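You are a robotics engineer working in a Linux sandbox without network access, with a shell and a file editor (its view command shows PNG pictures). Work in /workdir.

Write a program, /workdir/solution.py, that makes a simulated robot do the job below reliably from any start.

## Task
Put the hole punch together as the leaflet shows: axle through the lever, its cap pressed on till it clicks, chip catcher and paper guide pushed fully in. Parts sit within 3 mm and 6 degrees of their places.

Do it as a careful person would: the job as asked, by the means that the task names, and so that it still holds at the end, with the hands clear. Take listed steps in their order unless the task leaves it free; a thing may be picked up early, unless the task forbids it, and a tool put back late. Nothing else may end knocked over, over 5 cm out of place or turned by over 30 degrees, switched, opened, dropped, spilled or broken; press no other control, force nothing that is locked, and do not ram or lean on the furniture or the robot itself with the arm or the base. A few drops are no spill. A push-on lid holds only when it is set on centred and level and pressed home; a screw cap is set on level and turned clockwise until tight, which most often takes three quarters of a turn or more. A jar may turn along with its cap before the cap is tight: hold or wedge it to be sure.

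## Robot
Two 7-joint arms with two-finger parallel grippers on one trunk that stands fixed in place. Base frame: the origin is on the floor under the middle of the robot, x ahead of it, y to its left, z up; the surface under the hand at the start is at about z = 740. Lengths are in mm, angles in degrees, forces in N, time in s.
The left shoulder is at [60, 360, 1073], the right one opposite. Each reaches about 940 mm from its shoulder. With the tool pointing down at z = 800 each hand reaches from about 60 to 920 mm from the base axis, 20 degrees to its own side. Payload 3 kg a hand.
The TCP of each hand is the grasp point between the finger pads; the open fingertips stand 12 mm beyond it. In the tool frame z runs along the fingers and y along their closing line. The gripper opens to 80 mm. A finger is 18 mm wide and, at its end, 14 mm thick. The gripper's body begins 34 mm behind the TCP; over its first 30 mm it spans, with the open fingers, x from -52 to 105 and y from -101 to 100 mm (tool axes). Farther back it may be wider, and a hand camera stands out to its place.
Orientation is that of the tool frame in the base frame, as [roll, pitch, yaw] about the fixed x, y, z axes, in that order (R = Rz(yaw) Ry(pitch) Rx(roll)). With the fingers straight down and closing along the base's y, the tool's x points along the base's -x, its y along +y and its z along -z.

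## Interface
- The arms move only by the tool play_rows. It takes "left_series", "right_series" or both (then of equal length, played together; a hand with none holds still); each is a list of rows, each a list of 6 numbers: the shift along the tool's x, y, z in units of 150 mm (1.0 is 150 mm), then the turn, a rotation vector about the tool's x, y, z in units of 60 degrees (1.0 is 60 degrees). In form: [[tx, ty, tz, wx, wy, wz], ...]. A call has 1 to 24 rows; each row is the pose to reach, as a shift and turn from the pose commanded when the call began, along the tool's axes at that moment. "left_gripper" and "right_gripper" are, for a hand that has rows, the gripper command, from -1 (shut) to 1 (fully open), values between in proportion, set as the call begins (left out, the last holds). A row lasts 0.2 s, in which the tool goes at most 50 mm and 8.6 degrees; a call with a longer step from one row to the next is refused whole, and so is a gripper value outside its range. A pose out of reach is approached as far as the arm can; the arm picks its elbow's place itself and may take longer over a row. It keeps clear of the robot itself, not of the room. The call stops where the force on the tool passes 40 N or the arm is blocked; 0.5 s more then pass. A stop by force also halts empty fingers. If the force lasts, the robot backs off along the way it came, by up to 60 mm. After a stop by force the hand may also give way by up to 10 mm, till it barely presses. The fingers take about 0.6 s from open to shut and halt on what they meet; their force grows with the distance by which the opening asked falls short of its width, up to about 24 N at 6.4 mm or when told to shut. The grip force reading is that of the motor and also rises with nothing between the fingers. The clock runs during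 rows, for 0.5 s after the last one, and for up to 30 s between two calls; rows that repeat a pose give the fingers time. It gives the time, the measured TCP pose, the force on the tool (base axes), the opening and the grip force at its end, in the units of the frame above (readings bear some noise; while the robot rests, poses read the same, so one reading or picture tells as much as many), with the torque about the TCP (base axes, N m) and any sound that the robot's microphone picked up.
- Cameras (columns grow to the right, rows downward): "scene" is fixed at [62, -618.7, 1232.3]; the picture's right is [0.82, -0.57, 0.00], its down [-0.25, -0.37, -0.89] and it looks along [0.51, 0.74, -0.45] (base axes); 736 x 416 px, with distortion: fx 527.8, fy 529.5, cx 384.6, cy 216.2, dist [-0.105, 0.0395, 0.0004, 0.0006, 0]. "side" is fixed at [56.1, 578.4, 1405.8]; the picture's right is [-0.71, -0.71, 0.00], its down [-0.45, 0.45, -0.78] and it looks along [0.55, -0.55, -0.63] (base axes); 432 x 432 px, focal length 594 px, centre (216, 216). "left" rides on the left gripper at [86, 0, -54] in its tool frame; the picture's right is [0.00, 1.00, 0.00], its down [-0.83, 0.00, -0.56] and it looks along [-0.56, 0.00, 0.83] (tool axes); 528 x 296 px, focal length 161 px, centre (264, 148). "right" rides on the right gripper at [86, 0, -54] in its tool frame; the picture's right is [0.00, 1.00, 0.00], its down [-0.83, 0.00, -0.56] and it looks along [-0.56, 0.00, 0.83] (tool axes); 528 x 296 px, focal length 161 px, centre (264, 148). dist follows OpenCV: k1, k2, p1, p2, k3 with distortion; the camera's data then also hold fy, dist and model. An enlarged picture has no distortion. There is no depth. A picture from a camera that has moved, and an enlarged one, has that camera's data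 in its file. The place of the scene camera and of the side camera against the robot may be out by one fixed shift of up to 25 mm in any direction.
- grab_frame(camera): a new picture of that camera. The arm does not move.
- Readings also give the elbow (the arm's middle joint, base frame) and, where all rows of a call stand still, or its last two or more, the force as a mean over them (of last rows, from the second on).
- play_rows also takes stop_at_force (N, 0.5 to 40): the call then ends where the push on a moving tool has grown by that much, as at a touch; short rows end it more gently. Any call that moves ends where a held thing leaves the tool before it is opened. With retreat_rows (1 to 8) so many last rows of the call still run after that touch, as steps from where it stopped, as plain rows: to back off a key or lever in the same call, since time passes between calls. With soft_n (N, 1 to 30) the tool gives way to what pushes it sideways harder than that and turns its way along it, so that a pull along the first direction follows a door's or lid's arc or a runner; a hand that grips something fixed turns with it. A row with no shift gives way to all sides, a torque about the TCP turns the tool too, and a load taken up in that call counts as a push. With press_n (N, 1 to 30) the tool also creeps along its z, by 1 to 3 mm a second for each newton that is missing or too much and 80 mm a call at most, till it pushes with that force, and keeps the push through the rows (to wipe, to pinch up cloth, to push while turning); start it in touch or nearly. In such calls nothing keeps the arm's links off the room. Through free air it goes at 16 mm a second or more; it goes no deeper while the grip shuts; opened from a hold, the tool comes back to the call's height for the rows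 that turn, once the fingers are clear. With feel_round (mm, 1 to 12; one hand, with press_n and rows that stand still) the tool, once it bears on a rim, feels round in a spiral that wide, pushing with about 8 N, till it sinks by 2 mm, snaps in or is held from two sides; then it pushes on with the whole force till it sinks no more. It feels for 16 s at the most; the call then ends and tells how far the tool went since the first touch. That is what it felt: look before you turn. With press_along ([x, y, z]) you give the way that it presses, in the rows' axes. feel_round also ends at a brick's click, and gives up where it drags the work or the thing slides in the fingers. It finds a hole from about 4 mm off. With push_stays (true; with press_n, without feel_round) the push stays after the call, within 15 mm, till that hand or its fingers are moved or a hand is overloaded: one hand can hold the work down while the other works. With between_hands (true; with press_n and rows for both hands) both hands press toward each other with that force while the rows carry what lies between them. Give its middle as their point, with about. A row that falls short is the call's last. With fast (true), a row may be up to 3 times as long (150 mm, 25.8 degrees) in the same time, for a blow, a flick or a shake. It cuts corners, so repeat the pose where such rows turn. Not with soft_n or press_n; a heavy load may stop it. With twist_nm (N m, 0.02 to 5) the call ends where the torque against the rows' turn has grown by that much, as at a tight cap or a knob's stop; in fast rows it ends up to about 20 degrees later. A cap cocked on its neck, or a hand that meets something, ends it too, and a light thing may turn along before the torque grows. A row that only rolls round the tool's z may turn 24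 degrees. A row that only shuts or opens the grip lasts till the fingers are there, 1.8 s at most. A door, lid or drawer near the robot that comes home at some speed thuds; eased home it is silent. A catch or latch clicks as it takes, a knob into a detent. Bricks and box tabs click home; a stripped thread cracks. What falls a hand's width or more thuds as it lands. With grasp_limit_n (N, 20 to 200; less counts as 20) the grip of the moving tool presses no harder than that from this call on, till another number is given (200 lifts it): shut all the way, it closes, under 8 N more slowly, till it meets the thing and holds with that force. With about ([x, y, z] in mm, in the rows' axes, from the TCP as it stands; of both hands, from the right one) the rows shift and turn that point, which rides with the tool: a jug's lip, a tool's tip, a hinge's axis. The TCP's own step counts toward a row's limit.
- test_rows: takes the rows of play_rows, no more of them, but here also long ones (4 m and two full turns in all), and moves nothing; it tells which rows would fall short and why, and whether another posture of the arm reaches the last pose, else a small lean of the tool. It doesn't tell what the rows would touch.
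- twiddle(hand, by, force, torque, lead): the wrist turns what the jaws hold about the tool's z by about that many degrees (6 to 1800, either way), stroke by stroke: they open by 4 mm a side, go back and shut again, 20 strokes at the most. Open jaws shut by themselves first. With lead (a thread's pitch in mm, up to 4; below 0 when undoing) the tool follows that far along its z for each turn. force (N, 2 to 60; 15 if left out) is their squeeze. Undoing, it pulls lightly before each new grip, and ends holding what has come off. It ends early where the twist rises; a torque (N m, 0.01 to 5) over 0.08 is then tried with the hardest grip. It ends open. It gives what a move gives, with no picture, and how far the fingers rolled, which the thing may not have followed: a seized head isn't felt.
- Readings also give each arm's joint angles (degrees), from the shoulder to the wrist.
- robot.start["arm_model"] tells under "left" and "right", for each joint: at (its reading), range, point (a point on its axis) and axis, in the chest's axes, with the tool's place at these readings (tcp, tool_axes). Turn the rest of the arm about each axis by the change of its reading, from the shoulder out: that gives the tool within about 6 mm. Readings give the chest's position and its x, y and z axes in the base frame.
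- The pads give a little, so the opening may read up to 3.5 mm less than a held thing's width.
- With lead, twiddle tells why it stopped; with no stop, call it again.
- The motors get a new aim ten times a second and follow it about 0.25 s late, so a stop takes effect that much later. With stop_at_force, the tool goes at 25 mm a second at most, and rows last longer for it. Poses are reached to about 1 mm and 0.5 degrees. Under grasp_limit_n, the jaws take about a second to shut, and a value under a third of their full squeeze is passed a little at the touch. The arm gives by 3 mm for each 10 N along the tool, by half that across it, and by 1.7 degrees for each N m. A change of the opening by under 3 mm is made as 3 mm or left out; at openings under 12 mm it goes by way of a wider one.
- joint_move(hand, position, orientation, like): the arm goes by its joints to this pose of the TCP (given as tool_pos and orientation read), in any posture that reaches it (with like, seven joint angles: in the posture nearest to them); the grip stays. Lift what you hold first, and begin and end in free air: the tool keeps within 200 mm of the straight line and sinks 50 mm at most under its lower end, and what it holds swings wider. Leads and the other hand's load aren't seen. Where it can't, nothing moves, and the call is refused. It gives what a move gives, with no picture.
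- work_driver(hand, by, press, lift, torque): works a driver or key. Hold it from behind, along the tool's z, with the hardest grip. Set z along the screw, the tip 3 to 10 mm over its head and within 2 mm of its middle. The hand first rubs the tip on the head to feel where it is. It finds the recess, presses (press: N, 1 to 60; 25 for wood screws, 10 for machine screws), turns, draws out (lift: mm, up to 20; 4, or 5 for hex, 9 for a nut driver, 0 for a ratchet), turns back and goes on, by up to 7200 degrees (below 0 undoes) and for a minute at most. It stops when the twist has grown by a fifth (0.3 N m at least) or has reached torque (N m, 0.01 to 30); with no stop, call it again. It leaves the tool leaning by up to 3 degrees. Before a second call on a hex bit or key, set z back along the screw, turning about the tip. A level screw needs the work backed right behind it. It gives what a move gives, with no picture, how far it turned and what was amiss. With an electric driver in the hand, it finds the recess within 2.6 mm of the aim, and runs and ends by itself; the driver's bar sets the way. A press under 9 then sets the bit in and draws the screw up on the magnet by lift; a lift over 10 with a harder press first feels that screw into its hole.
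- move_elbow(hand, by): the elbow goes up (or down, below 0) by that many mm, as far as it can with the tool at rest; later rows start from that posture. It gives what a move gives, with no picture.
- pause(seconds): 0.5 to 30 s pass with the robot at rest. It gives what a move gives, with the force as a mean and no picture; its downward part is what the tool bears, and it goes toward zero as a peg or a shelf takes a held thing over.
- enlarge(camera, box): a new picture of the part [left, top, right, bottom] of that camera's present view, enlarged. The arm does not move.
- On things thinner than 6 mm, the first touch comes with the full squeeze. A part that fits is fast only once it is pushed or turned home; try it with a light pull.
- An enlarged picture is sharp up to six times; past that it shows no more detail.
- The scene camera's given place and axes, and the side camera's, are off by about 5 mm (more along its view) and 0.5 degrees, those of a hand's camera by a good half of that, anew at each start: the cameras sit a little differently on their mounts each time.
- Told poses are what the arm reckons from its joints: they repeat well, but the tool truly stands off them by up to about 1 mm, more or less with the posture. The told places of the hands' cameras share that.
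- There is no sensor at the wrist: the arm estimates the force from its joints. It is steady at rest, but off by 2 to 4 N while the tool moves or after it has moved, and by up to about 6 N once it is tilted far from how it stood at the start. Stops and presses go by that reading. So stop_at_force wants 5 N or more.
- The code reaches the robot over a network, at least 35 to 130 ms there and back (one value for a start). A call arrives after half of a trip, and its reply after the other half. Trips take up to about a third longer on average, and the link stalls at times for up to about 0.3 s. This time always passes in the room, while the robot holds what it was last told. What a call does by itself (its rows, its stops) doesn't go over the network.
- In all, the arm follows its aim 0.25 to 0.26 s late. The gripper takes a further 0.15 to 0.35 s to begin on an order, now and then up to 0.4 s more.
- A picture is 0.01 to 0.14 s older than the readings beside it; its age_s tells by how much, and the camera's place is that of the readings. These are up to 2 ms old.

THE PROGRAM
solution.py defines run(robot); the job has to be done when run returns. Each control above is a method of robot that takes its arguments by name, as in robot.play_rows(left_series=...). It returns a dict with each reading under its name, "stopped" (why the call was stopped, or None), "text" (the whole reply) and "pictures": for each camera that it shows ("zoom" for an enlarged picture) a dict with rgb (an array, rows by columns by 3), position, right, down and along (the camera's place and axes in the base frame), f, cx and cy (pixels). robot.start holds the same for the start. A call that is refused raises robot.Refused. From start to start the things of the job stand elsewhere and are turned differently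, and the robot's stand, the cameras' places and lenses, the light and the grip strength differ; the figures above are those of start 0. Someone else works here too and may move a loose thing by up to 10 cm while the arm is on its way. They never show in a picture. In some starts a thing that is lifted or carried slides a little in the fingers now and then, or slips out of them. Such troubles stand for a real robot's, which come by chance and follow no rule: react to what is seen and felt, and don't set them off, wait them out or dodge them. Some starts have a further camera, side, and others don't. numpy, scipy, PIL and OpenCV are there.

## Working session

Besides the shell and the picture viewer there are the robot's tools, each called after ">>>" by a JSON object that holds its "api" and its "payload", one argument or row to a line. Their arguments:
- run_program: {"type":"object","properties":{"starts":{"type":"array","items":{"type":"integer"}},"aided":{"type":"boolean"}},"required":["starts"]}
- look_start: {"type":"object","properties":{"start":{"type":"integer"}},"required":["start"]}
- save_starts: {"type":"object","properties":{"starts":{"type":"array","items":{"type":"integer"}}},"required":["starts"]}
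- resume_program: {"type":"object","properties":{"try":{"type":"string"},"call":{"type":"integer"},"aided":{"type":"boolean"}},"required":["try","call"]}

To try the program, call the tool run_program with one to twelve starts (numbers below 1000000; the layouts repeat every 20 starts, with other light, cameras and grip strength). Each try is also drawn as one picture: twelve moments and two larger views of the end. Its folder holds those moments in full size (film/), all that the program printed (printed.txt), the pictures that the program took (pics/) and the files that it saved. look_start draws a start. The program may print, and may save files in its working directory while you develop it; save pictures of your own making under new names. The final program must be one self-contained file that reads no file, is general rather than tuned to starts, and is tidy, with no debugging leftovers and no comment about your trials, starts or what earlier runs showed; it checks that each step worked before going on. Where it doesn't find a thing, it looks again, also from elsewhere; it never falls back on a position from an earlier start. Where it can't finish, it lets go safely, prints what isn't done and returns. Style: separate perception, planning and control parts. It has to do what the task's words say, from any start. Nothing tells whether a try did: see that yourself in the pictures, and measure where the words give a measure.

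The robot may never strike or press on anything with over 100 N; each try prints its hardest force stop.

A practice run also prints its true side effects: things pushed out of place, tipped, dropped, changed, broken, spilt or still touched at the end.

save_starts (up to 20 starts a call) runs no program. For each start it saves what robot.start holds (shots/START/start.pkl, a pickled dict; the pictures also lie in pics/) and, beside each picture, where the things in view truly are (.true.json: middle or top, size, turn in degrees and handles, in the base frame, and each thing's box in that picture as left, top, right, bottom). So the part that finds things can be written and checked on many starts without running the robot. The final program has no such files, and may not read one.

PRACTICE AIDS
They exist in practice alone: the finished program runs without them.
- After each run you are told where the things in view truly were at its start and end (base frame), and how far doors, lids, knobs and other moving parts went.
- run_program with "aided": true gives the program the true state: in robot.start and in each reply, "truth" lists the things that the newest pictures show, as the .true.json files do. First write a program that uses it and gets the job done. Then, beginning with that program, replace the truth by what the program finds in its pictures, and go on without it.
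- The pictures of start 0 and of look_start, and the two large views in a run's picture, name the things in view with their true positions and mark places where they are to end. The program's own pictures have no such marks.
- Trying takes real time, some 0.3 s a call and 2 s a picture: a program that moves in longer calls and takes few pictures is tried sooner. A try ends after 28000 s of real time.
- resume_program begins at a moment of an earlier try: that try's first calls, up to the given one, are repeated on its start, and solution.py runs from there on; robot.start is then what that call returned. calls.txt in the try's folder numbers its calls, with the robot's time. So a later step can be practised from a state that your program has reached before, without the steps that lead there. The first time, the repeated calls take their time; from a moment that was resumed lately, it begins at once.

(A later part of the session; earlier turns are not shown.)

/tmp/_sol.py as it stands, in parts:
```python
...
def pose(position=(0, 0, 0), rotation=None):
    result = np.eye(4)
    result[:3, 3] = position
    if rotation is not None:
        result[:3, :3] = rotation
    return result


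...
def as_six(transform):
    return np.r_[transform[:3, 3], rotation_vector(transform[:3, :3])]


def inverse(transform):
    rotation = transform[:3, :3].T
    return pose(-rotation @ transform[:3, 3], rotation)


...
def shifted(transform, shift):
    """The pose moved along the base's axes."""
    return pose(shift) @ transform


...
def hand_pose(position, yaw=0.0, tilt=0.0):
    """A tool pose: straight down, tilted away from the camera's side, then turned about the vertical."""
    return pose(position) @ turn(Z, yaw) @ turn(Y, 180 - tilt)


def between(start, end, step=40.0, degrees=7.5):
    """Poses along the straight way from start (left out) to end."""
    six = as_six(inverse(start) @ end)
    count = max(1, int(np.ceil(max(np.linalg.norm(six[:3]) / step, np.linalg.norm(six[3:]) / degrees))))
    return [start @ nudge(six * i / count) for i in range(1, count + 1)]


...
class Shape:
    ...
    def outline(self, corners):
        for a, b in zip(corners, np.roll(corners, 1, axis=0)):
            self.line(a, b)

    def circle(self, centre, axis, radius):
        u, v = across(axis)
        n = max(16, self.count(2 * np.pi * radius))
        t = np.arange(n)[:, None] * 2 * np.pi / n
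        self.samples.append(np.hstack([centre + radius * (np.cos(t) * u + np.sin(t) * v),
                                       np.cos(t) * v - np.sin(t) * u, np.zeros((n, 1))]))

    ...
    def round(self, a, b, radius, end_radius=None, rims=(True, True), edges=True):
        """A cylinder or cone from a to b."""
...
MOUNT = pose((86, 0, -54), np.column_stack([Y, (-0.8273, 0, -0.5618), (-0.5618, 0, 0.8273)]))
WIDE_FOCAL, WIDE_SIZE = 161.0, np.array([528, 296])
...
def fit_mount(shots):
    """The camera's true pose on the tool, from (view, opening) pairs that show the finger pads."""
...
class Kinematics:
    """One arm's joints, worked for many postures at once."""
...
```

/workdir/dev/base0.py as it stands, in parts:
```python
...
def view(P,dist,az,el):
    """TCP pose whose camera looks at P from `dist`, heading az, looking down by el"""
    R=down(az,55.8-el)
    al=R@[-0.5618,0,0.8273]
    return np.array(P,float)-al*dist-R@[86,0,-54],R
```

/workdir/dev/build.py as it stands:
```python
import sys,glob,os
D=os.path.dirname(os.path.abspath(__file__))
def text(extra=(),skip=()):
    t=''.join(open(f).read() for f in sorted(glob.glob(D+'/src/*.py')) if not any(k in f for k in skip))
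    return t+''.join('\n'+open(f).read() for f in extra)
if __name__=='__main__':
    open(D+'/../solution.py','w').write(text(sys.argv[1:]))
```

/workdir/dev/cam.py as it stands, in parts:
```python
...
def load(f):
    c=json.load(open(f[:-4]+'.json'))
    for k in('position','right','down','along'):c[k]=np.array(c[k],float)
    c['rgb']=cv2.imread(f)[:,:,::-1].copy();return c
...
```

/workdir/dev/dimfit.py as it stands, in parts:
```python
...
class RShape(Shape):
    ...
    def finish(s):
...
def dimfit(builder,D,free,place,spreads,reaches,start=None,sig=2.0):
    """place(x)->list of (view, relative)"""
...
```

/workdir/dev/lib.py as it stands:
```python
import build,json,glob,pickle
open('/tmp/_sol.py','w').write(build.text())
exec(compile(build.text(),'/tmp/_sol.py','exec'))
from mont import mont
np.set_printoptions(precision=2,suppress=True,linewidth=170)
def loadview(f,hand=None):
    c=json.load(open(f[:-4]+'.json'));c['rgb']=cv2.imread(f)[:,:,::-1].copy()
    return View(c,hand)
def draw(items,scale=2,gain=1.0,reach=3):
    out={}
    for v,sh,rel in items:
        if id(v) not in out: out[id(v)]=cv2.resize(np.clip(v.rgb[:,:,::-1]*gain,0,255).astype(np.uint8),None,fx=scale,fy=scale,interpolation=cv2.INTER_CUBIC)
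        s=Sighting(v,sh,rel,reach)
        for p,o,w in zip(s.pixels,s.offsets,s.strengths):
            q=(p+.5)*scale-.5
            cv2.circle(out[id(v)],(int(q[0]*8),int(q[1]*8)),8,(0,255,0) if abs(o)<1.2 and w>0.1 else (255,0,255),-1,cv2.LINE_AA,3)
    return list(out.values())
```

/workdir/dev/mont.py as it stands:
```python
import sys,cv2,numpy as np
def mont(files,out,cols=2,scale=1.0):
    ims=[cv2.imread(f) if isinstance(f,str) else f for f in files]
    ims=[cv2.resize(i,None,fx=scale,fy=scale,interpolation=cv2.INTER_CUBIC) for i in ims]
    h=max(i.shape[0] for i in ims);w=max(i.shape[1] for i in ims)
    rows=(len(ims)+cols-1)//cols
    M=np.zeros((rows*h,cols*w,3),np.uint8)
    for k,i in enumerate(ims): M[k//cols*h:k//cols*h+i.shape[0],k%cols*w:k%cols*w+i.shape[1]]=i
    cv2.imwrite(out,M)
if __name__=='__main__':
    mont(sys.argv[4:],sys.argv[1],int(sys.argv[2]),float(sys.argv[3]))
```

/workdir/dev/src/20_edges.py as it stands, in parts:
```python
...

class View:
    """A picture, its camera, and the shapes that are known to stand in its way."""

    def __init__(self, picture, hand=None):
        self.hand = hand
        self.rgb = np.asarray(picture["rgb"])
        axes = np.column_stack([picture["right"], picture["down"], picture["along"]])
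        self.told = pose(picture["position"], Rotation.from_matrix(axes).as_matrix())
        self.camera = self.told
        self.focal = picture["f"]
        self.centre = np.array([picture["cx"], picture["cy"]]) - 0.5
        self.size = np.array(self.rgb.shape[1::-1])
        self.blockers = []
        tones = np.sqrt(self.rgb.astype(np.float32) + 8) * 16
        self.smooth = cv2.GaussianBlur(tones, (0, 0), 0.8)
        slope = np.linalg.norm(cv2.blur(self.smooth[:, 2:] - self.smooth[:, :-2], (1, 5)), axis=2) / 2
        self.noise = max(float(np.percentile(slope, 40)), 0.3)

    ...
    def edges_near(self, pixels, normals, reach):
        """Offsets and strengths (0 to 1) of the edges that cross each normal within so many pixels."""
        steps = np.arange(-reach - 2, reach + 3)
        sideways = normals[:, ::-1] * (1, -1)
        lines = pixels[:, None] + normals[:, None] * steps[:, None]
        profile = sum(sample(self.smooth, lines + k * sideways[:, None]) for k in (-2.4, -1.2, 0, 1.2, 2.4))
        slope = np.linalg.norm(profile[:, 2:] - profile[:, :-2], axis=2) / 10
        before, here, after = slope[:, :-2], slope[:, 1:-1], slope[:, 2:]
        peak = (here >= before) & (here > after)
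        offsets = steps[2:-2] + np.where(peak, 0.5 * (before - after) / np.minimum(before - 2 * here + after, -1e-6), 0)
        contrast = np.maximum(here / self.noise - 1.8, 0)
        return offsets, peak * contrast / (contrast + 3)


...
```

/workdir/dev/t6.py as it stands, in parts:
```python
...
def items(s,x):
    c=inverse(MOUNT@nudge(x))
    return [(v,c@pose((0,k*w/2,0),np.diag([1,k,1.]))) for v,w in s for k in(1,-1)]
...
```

View /tmp/m.png

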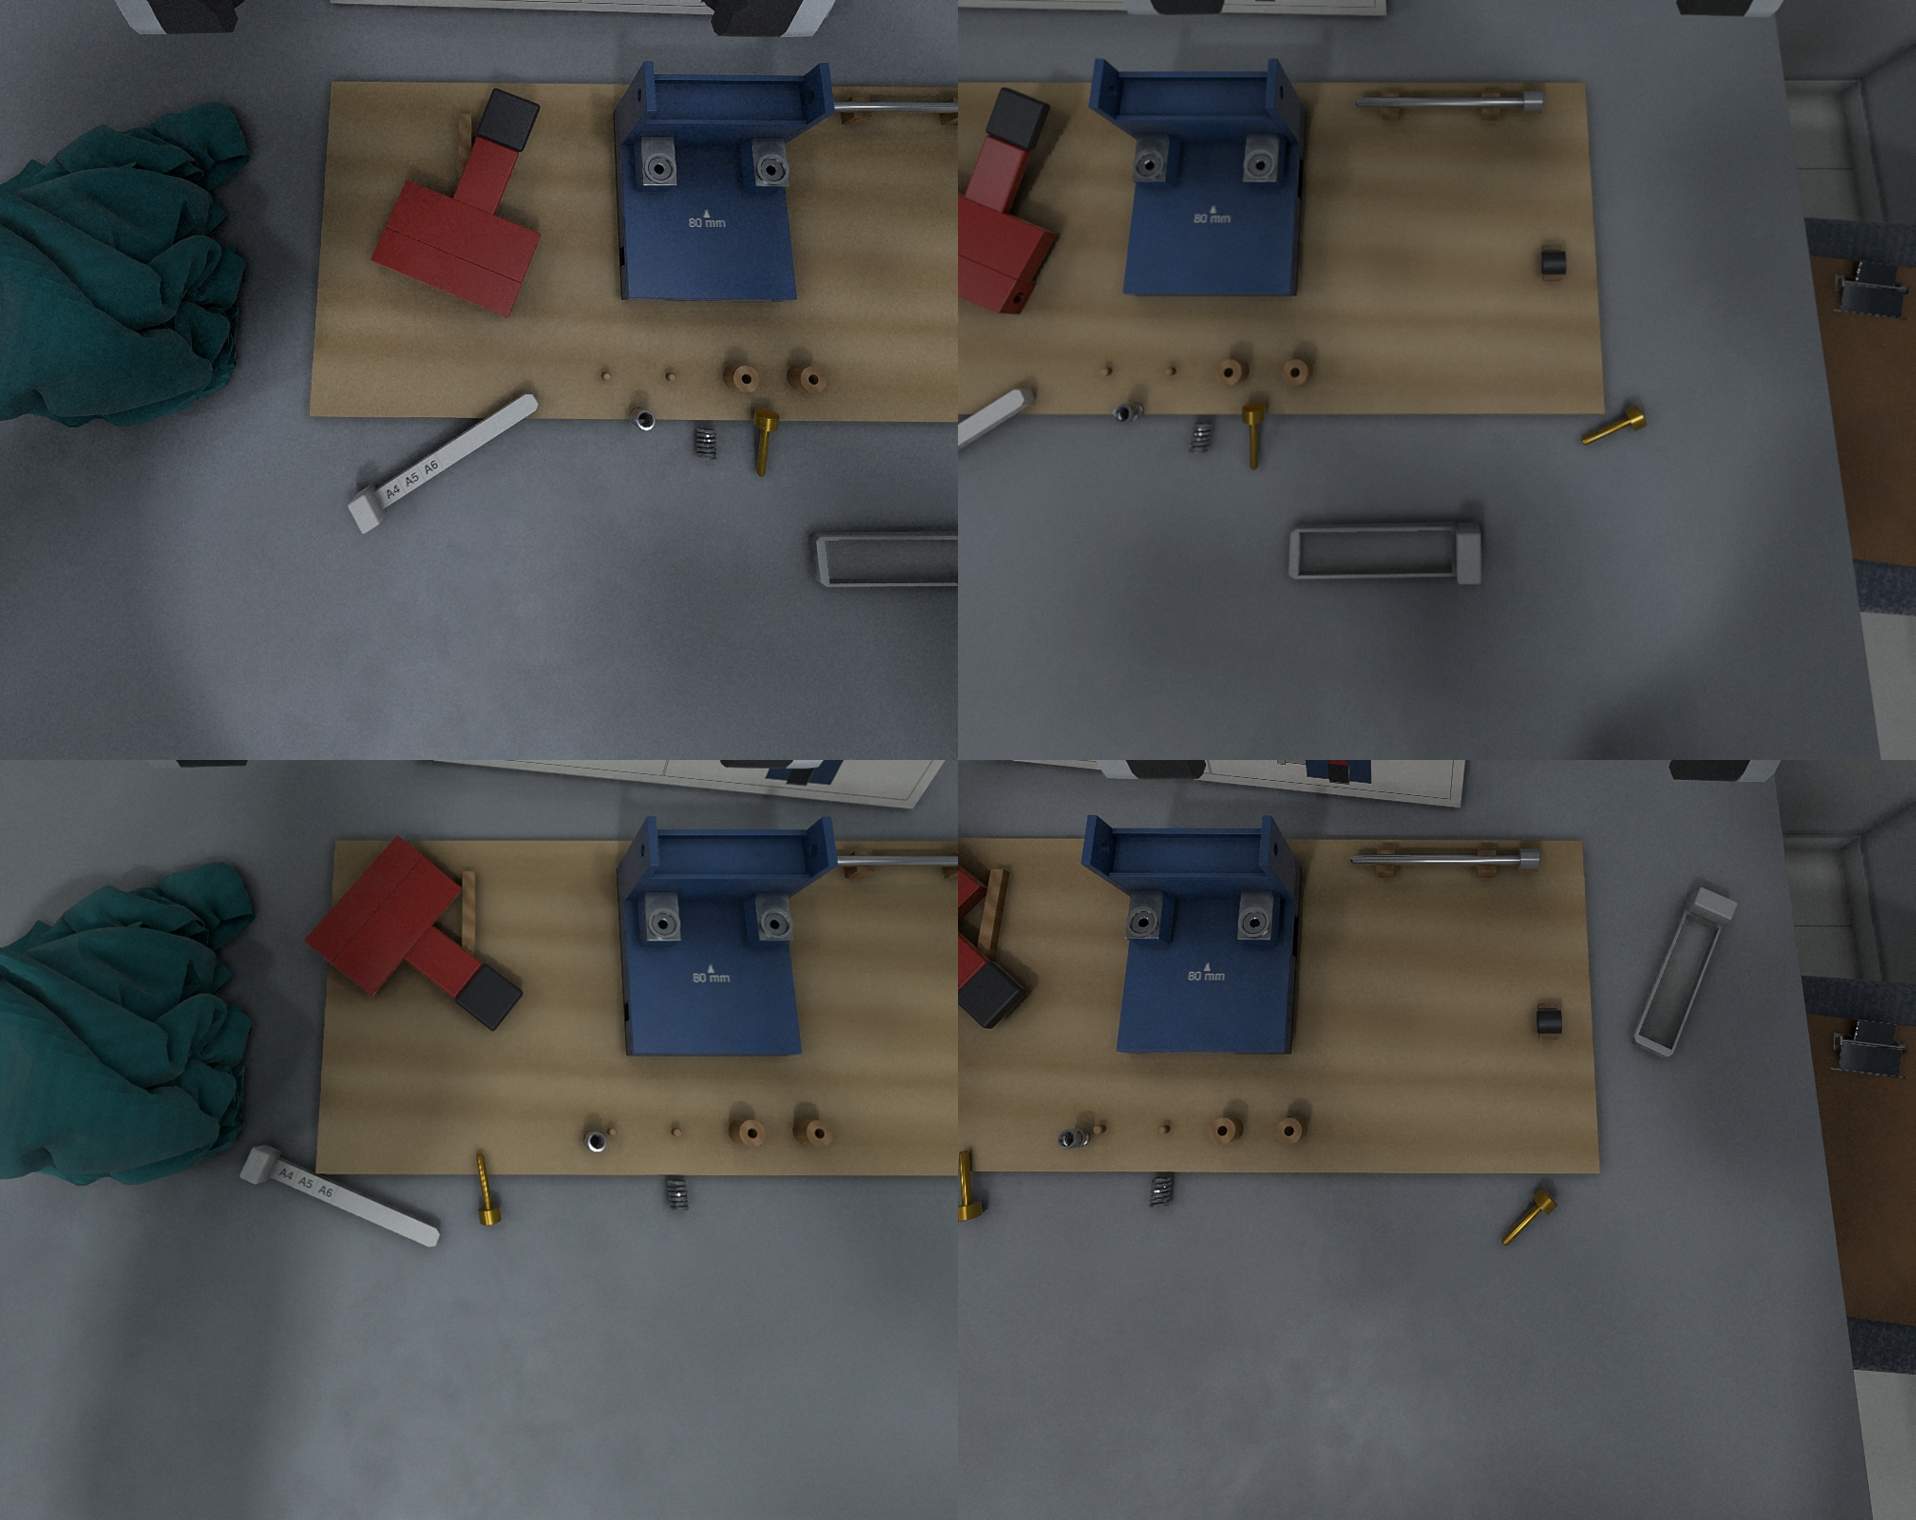

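```bash
cd /workdir/dev; cat > src/40_arm.py <<'E'


# ======================================================================================================================
# Control: one arm
# ======================================================================================================================

class Arm:
    """An arm with its gripper and camera."""

    def __init__(self, robot, hand):
        self.robot, self.hand = robot, hand
        self.side = 1 if hand == "left" else -1
        self.kinematics = Kinematics(robot.start, hand)
        self.mount = MOUNT
        self.read(robot.start)

    def read(self, reply):
        self.reply = reply
        rotation = Rotation.from_euler("xyz", reply[self.hand + "_orientation"], degrees=True).as_matrix()
        self.tool = pose(reply[self.hand + "_tool_pos"], rotation)
        self.angles = np.array(reply[self.hand + "_joint angles"], float)
        self.opening = reply[self.hand + "_gripper_width"]
        self.force = np.array(reply[self.hand + "_force"], float)
        return reply

    def rows(self, poses):
        back = inverse(self.tool)
        return [(as_six(back @ p) / np.repeat([150, 60], 3)).tolist() for p in poses]

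    def play(self, poses, opening=None, **options):
        if opening is not None:
            options[self.hand + "_gripper"] = float(np.clip(opening / 40 - 1, -1, 1))
        return self.read(self.robot.play_rows(**{self.hand + "_series": self.rows(poses)}, **options))

    def line(self, target, step=40.0, rest=1, **options):
        """Moves straight to a pose; returns why it was stopped, if it was."""
        poses = between(self.tool, target, step)
        poses += [target] * rest
        while poses:
            stopped = self.play(poses[:24], **options)["stopped"]
            if stopped:
                return stopped
            poses = poses[24:]
        return None

    def enlargement(self, centre, zoom):
        half = np.round(WIDE_SIZE / zoom / 2)
        centre = np.round(np.clip(centre, half, WIDE_SIZE - half))
        box = [int(v) for v in np.r_[centre - half, centre + half]]
        return self.robot.enlarge(camera=self.hand, box=box)["pictures"]["zoom"]

    def picture(self, centre, zoom):
        """An enlarged picture round a pixel of the wide view."""
        return View(self.enlargement(centre, zoom), self.tool @ self.mount, self.hand)

    def calibrate(self):
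        """Finds the camera's true pose on the tool from pictures of the fingers."""
        shots = []
        for opening, zoom in ((14, 4.0), (80, 2.3)):
            self.play([self.tool] * 6, opening)
            shots.append((self.picture((264, 218), zoom), self.opening))
        self.mount = fit_mount(shots)
E
python3 - <<'E'
s=open('src/20_edges.py').read()
s=s.replace('''    def __init__(self, picture, hand=None):
        self.hand = hand
        self.rgb = np.asarray(picture["rgb"])
        axes = np.column_stack([picture["right"], picture["down"], picture["along"]])
        self.told = pose(picture["position"], Rotation.from_matrix(axes).as_matrix())
        self.camera = self.told
''','''    def __init__(self, picture, camera=None, hand=None):
        self.camera, self.hand = camera, hand
        self.rgb = np.asarray(picture["rgb"], np.float32)
''').replace("np.sqrt(self.rgb.astype(np.float32) + 8)","np.sqrt(self.rgb + 8)")
open('src/20_edges.py','w').write(s)
s=open('lib.py').read()
s=s.replace("    return View(c,hand)","    return View(c,pose(c['position'],Rotation.from_matrix(np.column_stack([c['right'],c['down'],c['along']])).as_matrix()),hand)")
open('lib.py','w').write(s)
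E
cat > p2.py <<'E'
import pickle
def run(robot):
    A={h:Arm(robot,h) for h in('left','right')}
    tr={t['name']:t for t in robot.start['truth']}
    F=np.array(tr['punch frame']['centre'])-(0,0,47)
    log={'F':F,'truth':robot.start['truth'],'shots':[]}
    for h,a in A.items():
        a.line(hand_pose((F[0]-45,F[1]+a.side*250,1130),0,-21),rest=2);a.calibrate()
    def shot(name,h,P,dist,az,el,zoom):
        a=A[h];T=hand_pose((0,0,0),az,55.8-el);c=T@MOUNT
        T=shifted(T,F+P-c[:3,2]*dist-c[:3,3])
        up=T.copy();up[2,3]=max(T[2,3],a.tool[2,3],930)
        me=a.tool.copy();me[2,3]=up[2,3]
        if a.line(me,rest=0) or a.line(up,rest=0) or a.line(T,rest=2): print('stop',name)
        log['shots'].append((name,a.enlargement((264,148),zoom),a.tool@a.mount))
    for az,el in((0,90),(0,45),(80,40),(-80,40)): shot('caprest','right',(-51,-254,8),180,az,el,6)
    for az,el in((0,80),(0,42),(70,42)): shot('axle','right',(74,-176,10),230,az,el,4)
    for az,el in((0,80),(0,45),(80,45)): shot('bush','right',(-130,0,8),220,az,el,3.5)
    shot('leaf','right',(200,-150,120),380,10,30,1.3)
    shot('leaf','right',(220,-150,120),380,60,40,1.3)
    A['right'].line(hand_pose((F[0]-45,F[1]-300,1130),0,-21))
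    for az,el in((0,85),(0,50),(-70,50)): shot('stand','left',(50,175,5),230,az,el,5)
    shot('leaf','left',(200,150,120),380,-10,30,1.3)
    pickle.dump(log,open('log.pkl','wb'))
E
python3 build.py p2.py
```

```text
(no output)
```

>>> {"api": "run_program", "payload": {
  "starts": [5],
  "aided": true
}}

```text
start 5: the program ran to its end; ended at 102 s after 75 calls; force stops 0; side effects: none; picture: runs/010_start5/film.png
truly, at the start (base frame, mm): return spring middle [741.0, 120.0, 750.0], turned 125.0 degrees; punch pin middle [663.0, -138.0, 754.0], turned -107.0 degrees; return spring middle [653.0, -210.0, 758.0], turned -22.0 degrees; punch pin middle [580.0, -91.0, 754.0], turned -70.0 degrees; punch lever middle [660.0, 262.0, 760.0], turned -54.0 degrees; lever axle middle [704.0, -141.0, 766.0], turned -180.0 degrees; chip catcher middle [596.0, -328.0, 753.0], turned 52.0 degrees; paper guide middle [527.0, 230.0, 762.0], turned -105.0 degrees; axle cap middle [579.0, -219.0, 761.0], turned 146.0 degrees; punch frame middle [630.0, 35.0, 795.0], turned -90.0 degrees; punch kit board middle [600.0, 35.0, 754.0], turned -90.0 degrees; teal t-shirt middle [562.0, 477.0, 784.0], its own corners (two of the hem, then the upper outer ends) [[570.0, 383.0, 743.0], [544.0, 487.0, 742.0], [691.0, 397.0, 752.0], [503.0, 408.0, 741.0]], the middle of its top edge [594.0, 587.0, 744.0], 12% lying open; hole punch leaflet middle [897.0, 76.0, 873.0], turned -92.0 degrees
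truly, at the end (base frame, mm): return spring middle [741.0, 120.0, 750.0], turned 125.0 degrees; punch pin middle [663.0, -138.0, 754.0], turned -107.0 degrees; return spring middle [653.0, -210.0, 758.0], turned -22.0 degrees; punch pin middle [580.0, -91.0, 754.0], turned -70.0 degrees; punch lever middle [660.0, 262.0, 760.0], turned -54.0 degrees; lever axle middle [704.0, -141.0, 766.0], turned -180.0 degrees; chip catcher middle [596.0, -328.0, 753.0], turned 52.0 degrees; paper guide middle [527.0, 230.0, 762.0], turned -105.0 degrees; axle cap middle [579.0, -219.0, 761.0], turned 146.0 degrees; punch frame middle [630.0, 35.0, 795.0], turned -90.0 degrees; punch kit board middle [600.0, 35.0, 754.0], turned -90.0 degrees; teal t-shirt middle [562.0, 477.0, 784.0], its own corners (two of the hem, then the upper outer ends) [[570.0, 383.0, 743.0], [544.0, 487.0, 742.0], [691.0, 397.0, 752.0], [503.0, 408.0, 741.0]], the middle of its top edge [594.0, 587.0, 744.0], 12% lying open; hole punch leaflet middle [897.0, 76.0, 873.0], turned -92.0 degrees
```

```bash
cd /workdir/dev; python3 - <<'E'
from lib import *
L=pickle.load(open('../runs/010_start5/log.pkl','rb'))
print([t for t in L['truth'] if 'leaf' in t['name'] or 'cap' in t['name']])
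ims=[]
for n,p,c in L['shots']:
    ims.append(np.clip(p['rgb'][::-1,::-1,::-1]*1.3,0,255).astype(np.uint8))
mont(ims,'/tmp/m.png',4,0.9)
E
```

```text
[{'name': 'axle cap', 'centre': [579.0, -219.0, 761.0], 'size': [18.0, 18.0, 18.0], 'yaw': 146.0, 'tilt': 96, 'foot_top_z': [750.0, 772.0]}, {'name': 'hole punch leaflet', 'centre': [897.0, 76.0, 873.0], 'size': [420.0, 193.0, 265.0], 'yaw': -92.0, 'tilt': 0, 'foot_top_z': [740.0, 1005.0]}]
```

View /tmp/m.png

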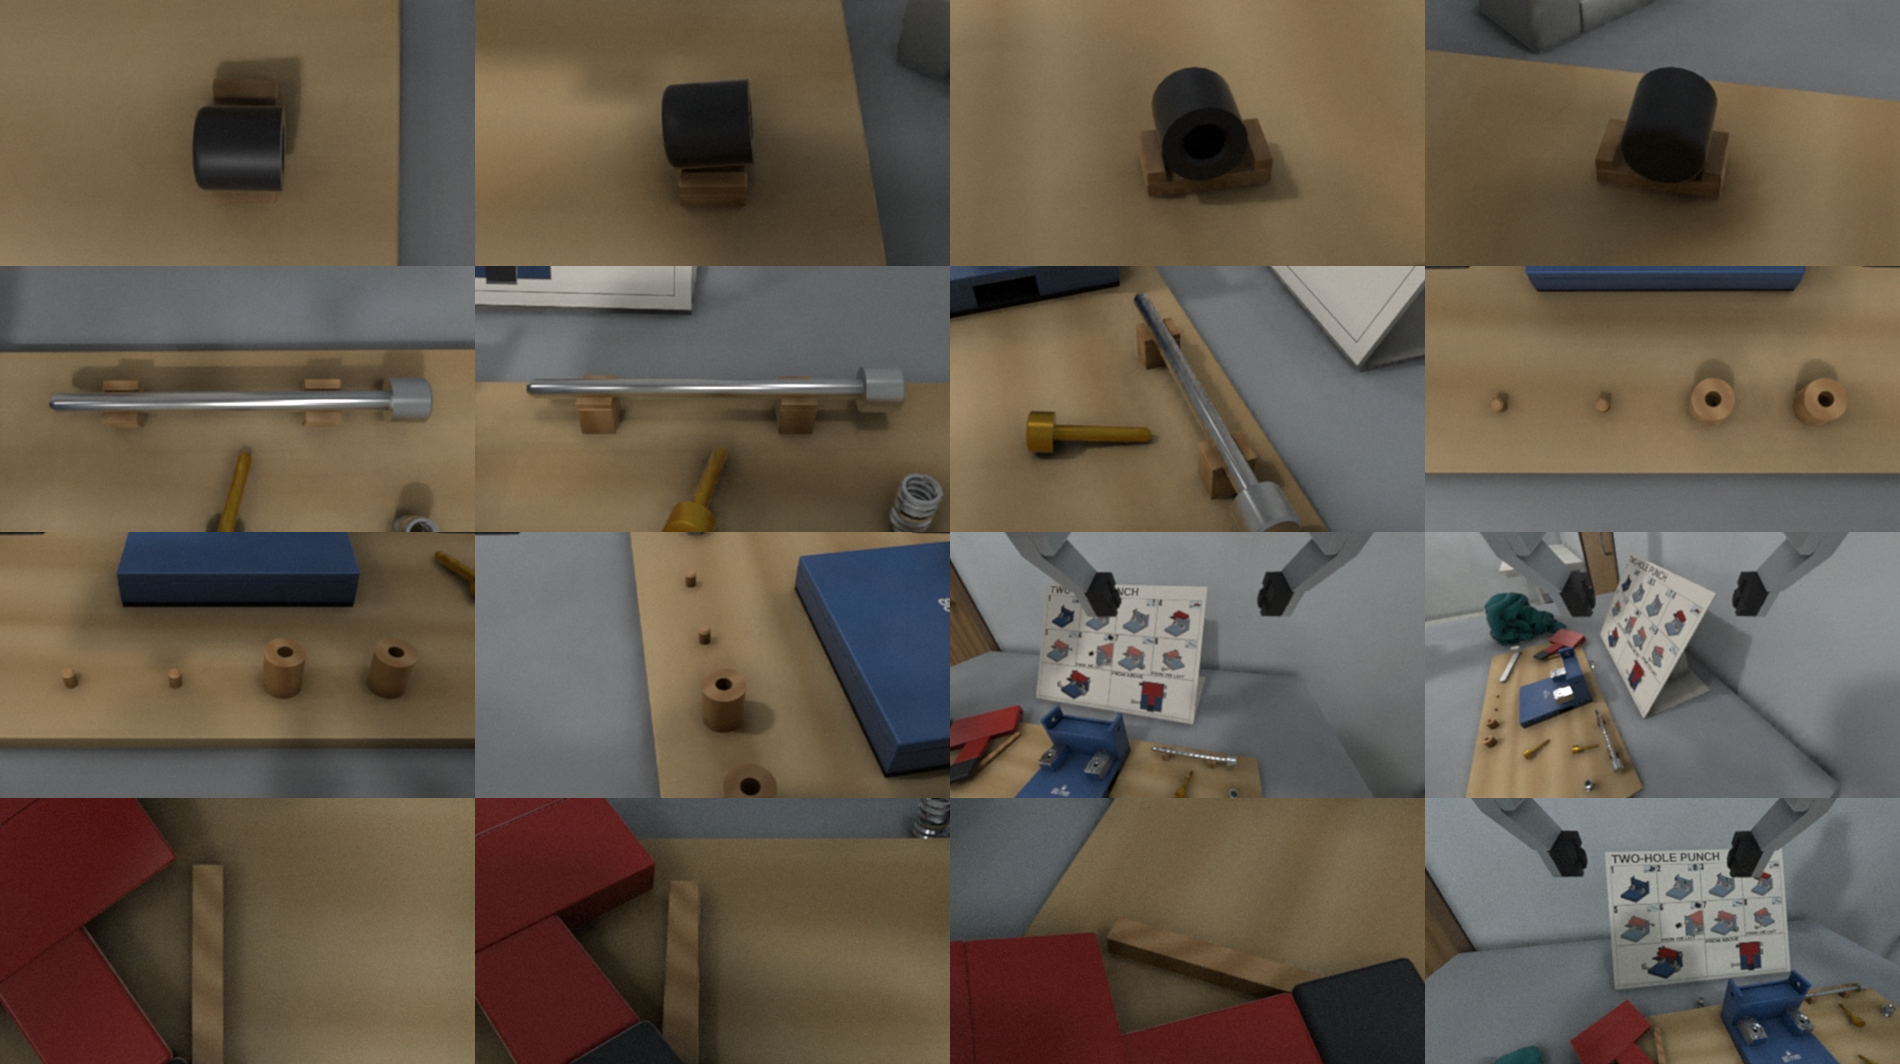

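```bash
cd /workdir/dev; cat > t7.py <<'E'
from dimfit import *
L=pickle.load(open('../runs/010_start5/log.pkl','rb'));F=pose(L['F'])
V={}
for n,p,c in L['shots']: V.setdefault(n,[]).append(View(p,c))
G=lambda d:type('o',(),d)
def caprest(d):
    g=G(d);s=RShape(1.0)
    s.box((g.x-g.w,g.x+g.w),(g.y0,g.y1),(0,g.h0))
    for k in(1,-1): s.box((g.x+k*g.wi,g.x+k*g.w),(g.y0,g.y1),(g.h0,g.h1))
    a=np.array((g.cx,g.cy,g.cz));u=np.array((0,np.cos(np.radians(g.t)),-np.sin(np.radians(g.t))))
    s.round(a-u*g.l/2,a+u*g.l/2,g.r);s.circle(a-u*g.l/2,u,g.b)
    return s.finish()
def axle(d):
    g=G(d);s=RShape(1.0)
    for y in(g.y0,g.y1): s.box((g.x-g.w,g.x+g.w),(y-g.t,y+g.t),(0,g.h))
    s.round((g.x,g.tip,g.z),(g.x,g.tip-2.7,g.z),1.3,4,rims=(True,False));s.round((g.x,g.tip-2.7,g.z),(g.x,g.neck,g.z),g.r,rims=(False,True));s.round((g.x,g.neck,g.z),(g.x,g.end,g.z),g.R)
    return s.finish()
def bush(d):
    g=G(d);s=RShape(1.0)
    for y in(g.y0,g.y1): s.round((g.x,y,0),(g.x,y,g.h),g.r)
    for y in(g.y2,g.y3): s.round((g.x,y,0),(g.x,y,g.h2),g.r2)
    s.line((g.e,-100,0),(g.e,100,0));s.line((g.e,-100,-g.th),(g.e,100,-g.th))
    return s.finish()
def stand(d):
    g=G(d);s=RShape(1.0);s.box((g.x0,g.x1),(g.y0,g.y1),(0,g.h));return s.finish()
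def leaf(d):
    g=G(d);s=RShape(4.0);c,sn=np.cos(np.radians(g.yaw)),np.sin(np.radians(g.yaw))
    P=lambda a,b,z:(g.x+a*c-b*sn,g.y+a*sn+b*c,z)
    s.outline([P(0,-g.w,g.z0),P(0,g.w,g.z0),P(g.d,g.w,g.z1),P(g.d,-g.w,g.z1)]);return s.finish()
ims=[]
for n,b,D,R in(('caprest',caprest,dict(x=-51,w=13,wi=9.5,y0=-261,y1=-249,h0=4,h1=8,cx=-51,cy=-254,cz=13,t=6,l=18,r=9,b=4.2),[12,8,6,4,3,3]),
  ('axle',axle,dict(x=74,w=8,t=7,y0=-130,y1=-209,h=16,tip=-102,neck=-235,end=-249.5,z=18,r=4,R=9),[8,6,4,3,3]),
  ('bush',bush,dict(x=-130,y0=-20,y1=-65,y2=25,y3=73,h=20,r=10,h2=7,r2=3,e=-160,th=8),[8,6,4,3,3]),
  ('stand',stand,dict(x0=12,x1=80,y0=171,y1=180,h=8),[20,14,8,6,4,3]),
  ('leaf',leaf,dict(x=171,y=44,yaw=-2,w=210,z0=-7,z1=257,d=150),[20,14,10,8,6,4,3])):
    vs=V[n];print(n)
    D,x,its=dimfit(b,D,list(D),lambda x:[(v,inverse(v.camera)@F@pose(x[3*i:3*i+3])) for i,v in enumerate(vs)],[.4]*(3*len(vs)),R,sig=20 if n=='leaf' else 3)
    ims+=draw(its,1,1.4)
mont(ims,'/tmp/m.png',4,0.9)
E
python3 t7.py
```

```text
caprest
x=-49.66(0.21) w=13.43(0.03) wi=9.47(0.04) y0=-261.30(0.22) y1=-247.66(0.22) h0=5.30(0.14) h1=7.98(0.10) cx=-51.08(0.21) cy=-254.11(0.22) cz=14.06(0.09) t=7.14(0.21) l=17.06(0.07) r=8.81(0.03) b=5.12(0.09)
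axle
x=74.90(0.26) w=7.24(0.06) t=6.94(0.05) y0=-128.79(0.27) y1=-209.26(0.25) h=14.45(0.16) tip=-101.75(0.30) neck=-234.18(0.25) end=-248.84(0.26) z=18.29(0.13) r=4.08(0.03) R=8.33(0.07)
bush
x=-129.59(0.25) y0=-19.35(0.24) y1=-66.49(0.24) y2=24.54(0.29) y3=74.00(0.32) h=20.28(0.12) r=8.93(0.03) h2=4.66(0.23) r2=2.71(0.07) e=-159.65(0.24) th=7.02(0.09)
stand
x0=12.03(0.34) x1=80.77(0.47) y0=171.44(0.25) y1=177.71(0.25) h=5.15(0.16)
leaf
x=171.56(0.42) y=46.55(0.36) yaw=-2.45(0.07) w=211.16(0.27) z0=-3.85(0.53) z1=258.02(0.32) d=151.50(0.67)
```

View /tmp/m.png

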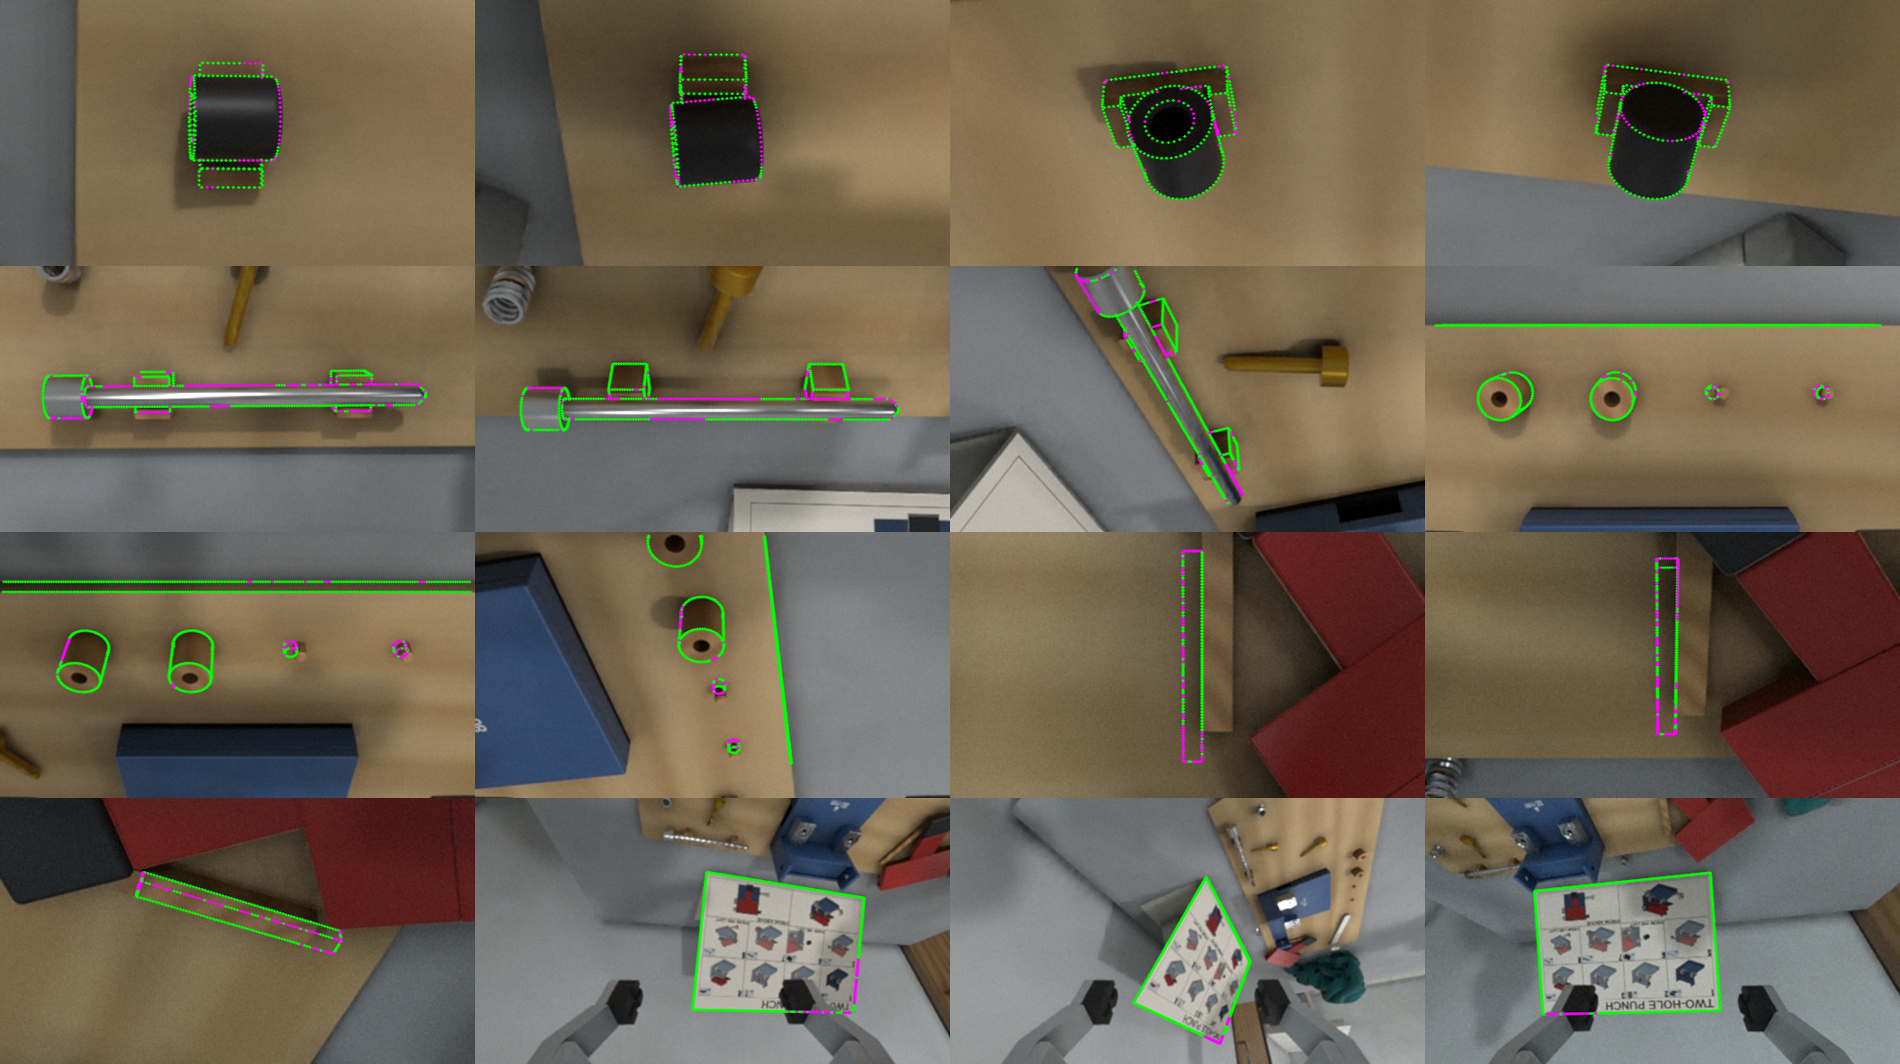

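```bash
cd /workdir/dev; python3 - <<'E'
s=open('src/20_edges.py').read()
s=s.replace('''        tones = np.sqrt(self.rgb + 8) * 16
        self.smooth = cv2.GaussianBlur(tones, (0, 0), 0.8)
        slope = np.linalg.norm(cv2.blur(self.smooth[:, 2:] - self.smooth[:, :-2], (1, 5)), axis=2) / 2
        self.noise = max(float(np.percentile(slope, 40)), 0.3)
''','''        self.smooth = cv2.GaussianBlur(self.rgb, (0, 0), 0.8)
        slope = np.linalg.norm(cv2.blur(self.smooth[:, 2:] - self.smooth[:, :-2], (1, 5)), axis=2) / 2
        self.noise = max(float(np.percentile(slope / grain(self.smooth[:, 1:-1]), 40)), 0.3)
''').replace("np.maximum(here / self.noise - 1.8, 0)","np.maximum(here / self.noise / grain(profile[:, 2:-2] / 5) - 1.8, 0)")
s=s.replace('''class View:
    """A picture''','''def grain(rgb):
    """How the grain of a picture grows with its brightness."""
    return np.sqrt(rgb.mean(axis=-1) + 8) / 8


class View:
    """A picture''')
open('src/20_edges.py','w').write(s)
s=open('t7.py').read()
s=s.replace("x0=12,x1=80,y0=171,y1=180,h=8),[20,14,8,6,4,3]","x0=4,x1=72,y0=178,y1=187,h=8),[14,8,6,4,3]").replace("y2=25,y3=73,h=20,r=10,h2=7","y2=28,y3=76,h=20,r=9,h2=7").replace("x=-51,w=13","x=-50,w=13")
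open('t7.py','w').write(s)
E
python3 t7.py
```

```text
caprest
x=-49.66(0.21) w=13.43(0.03) wi=9.48(0.04) y0=-261.30(0.22) y1=-247.64(0.22) h0=5.25(0.14) h1=8.00(0.10) cx=-51.07(0.21) cy=-254.11(0.22) cz=14.06(0.09) t=7.06(0.21) l=17.02(0.07) r=8.85(0.02) b=5.14(0.08)
axle
x=74.89(0.26) w=7.26(0.06) t=6.94(0.05) y0=-128.80(0.27) y1=-209.28(0.25) h=14.48(0.16) tip=-101.74(0.30) neck=-234.19(0.25) end=-248.91(0.26) z=18.30(0.13) r=4.06(0.03) R=8.28(0.07)
bush
x=-129.57(0.25) y0=-19.35(0.24) y1=-66.51(0.24) y2=28.69(0.27) y3=75.81(0.29) h=20.16(0.11) r=8.94(0.03) h2=7.19(0.17) r2=2.75(0.06) e=-159.66(0.24) th=7.16(0.09)
stand
x0=4.35(0.31) x1=70.69(0.29) y0=176.64(0.24) y1=186.46(0.24) h=7.48(0.12)
leaf
x=171.63(0.42) y=46.63(0.36) yaw=-2.46(0.07) w=211.04(0.27) z0=-3.74(0.53) z1=258.01(0.32) d=151.29(0.66)
```

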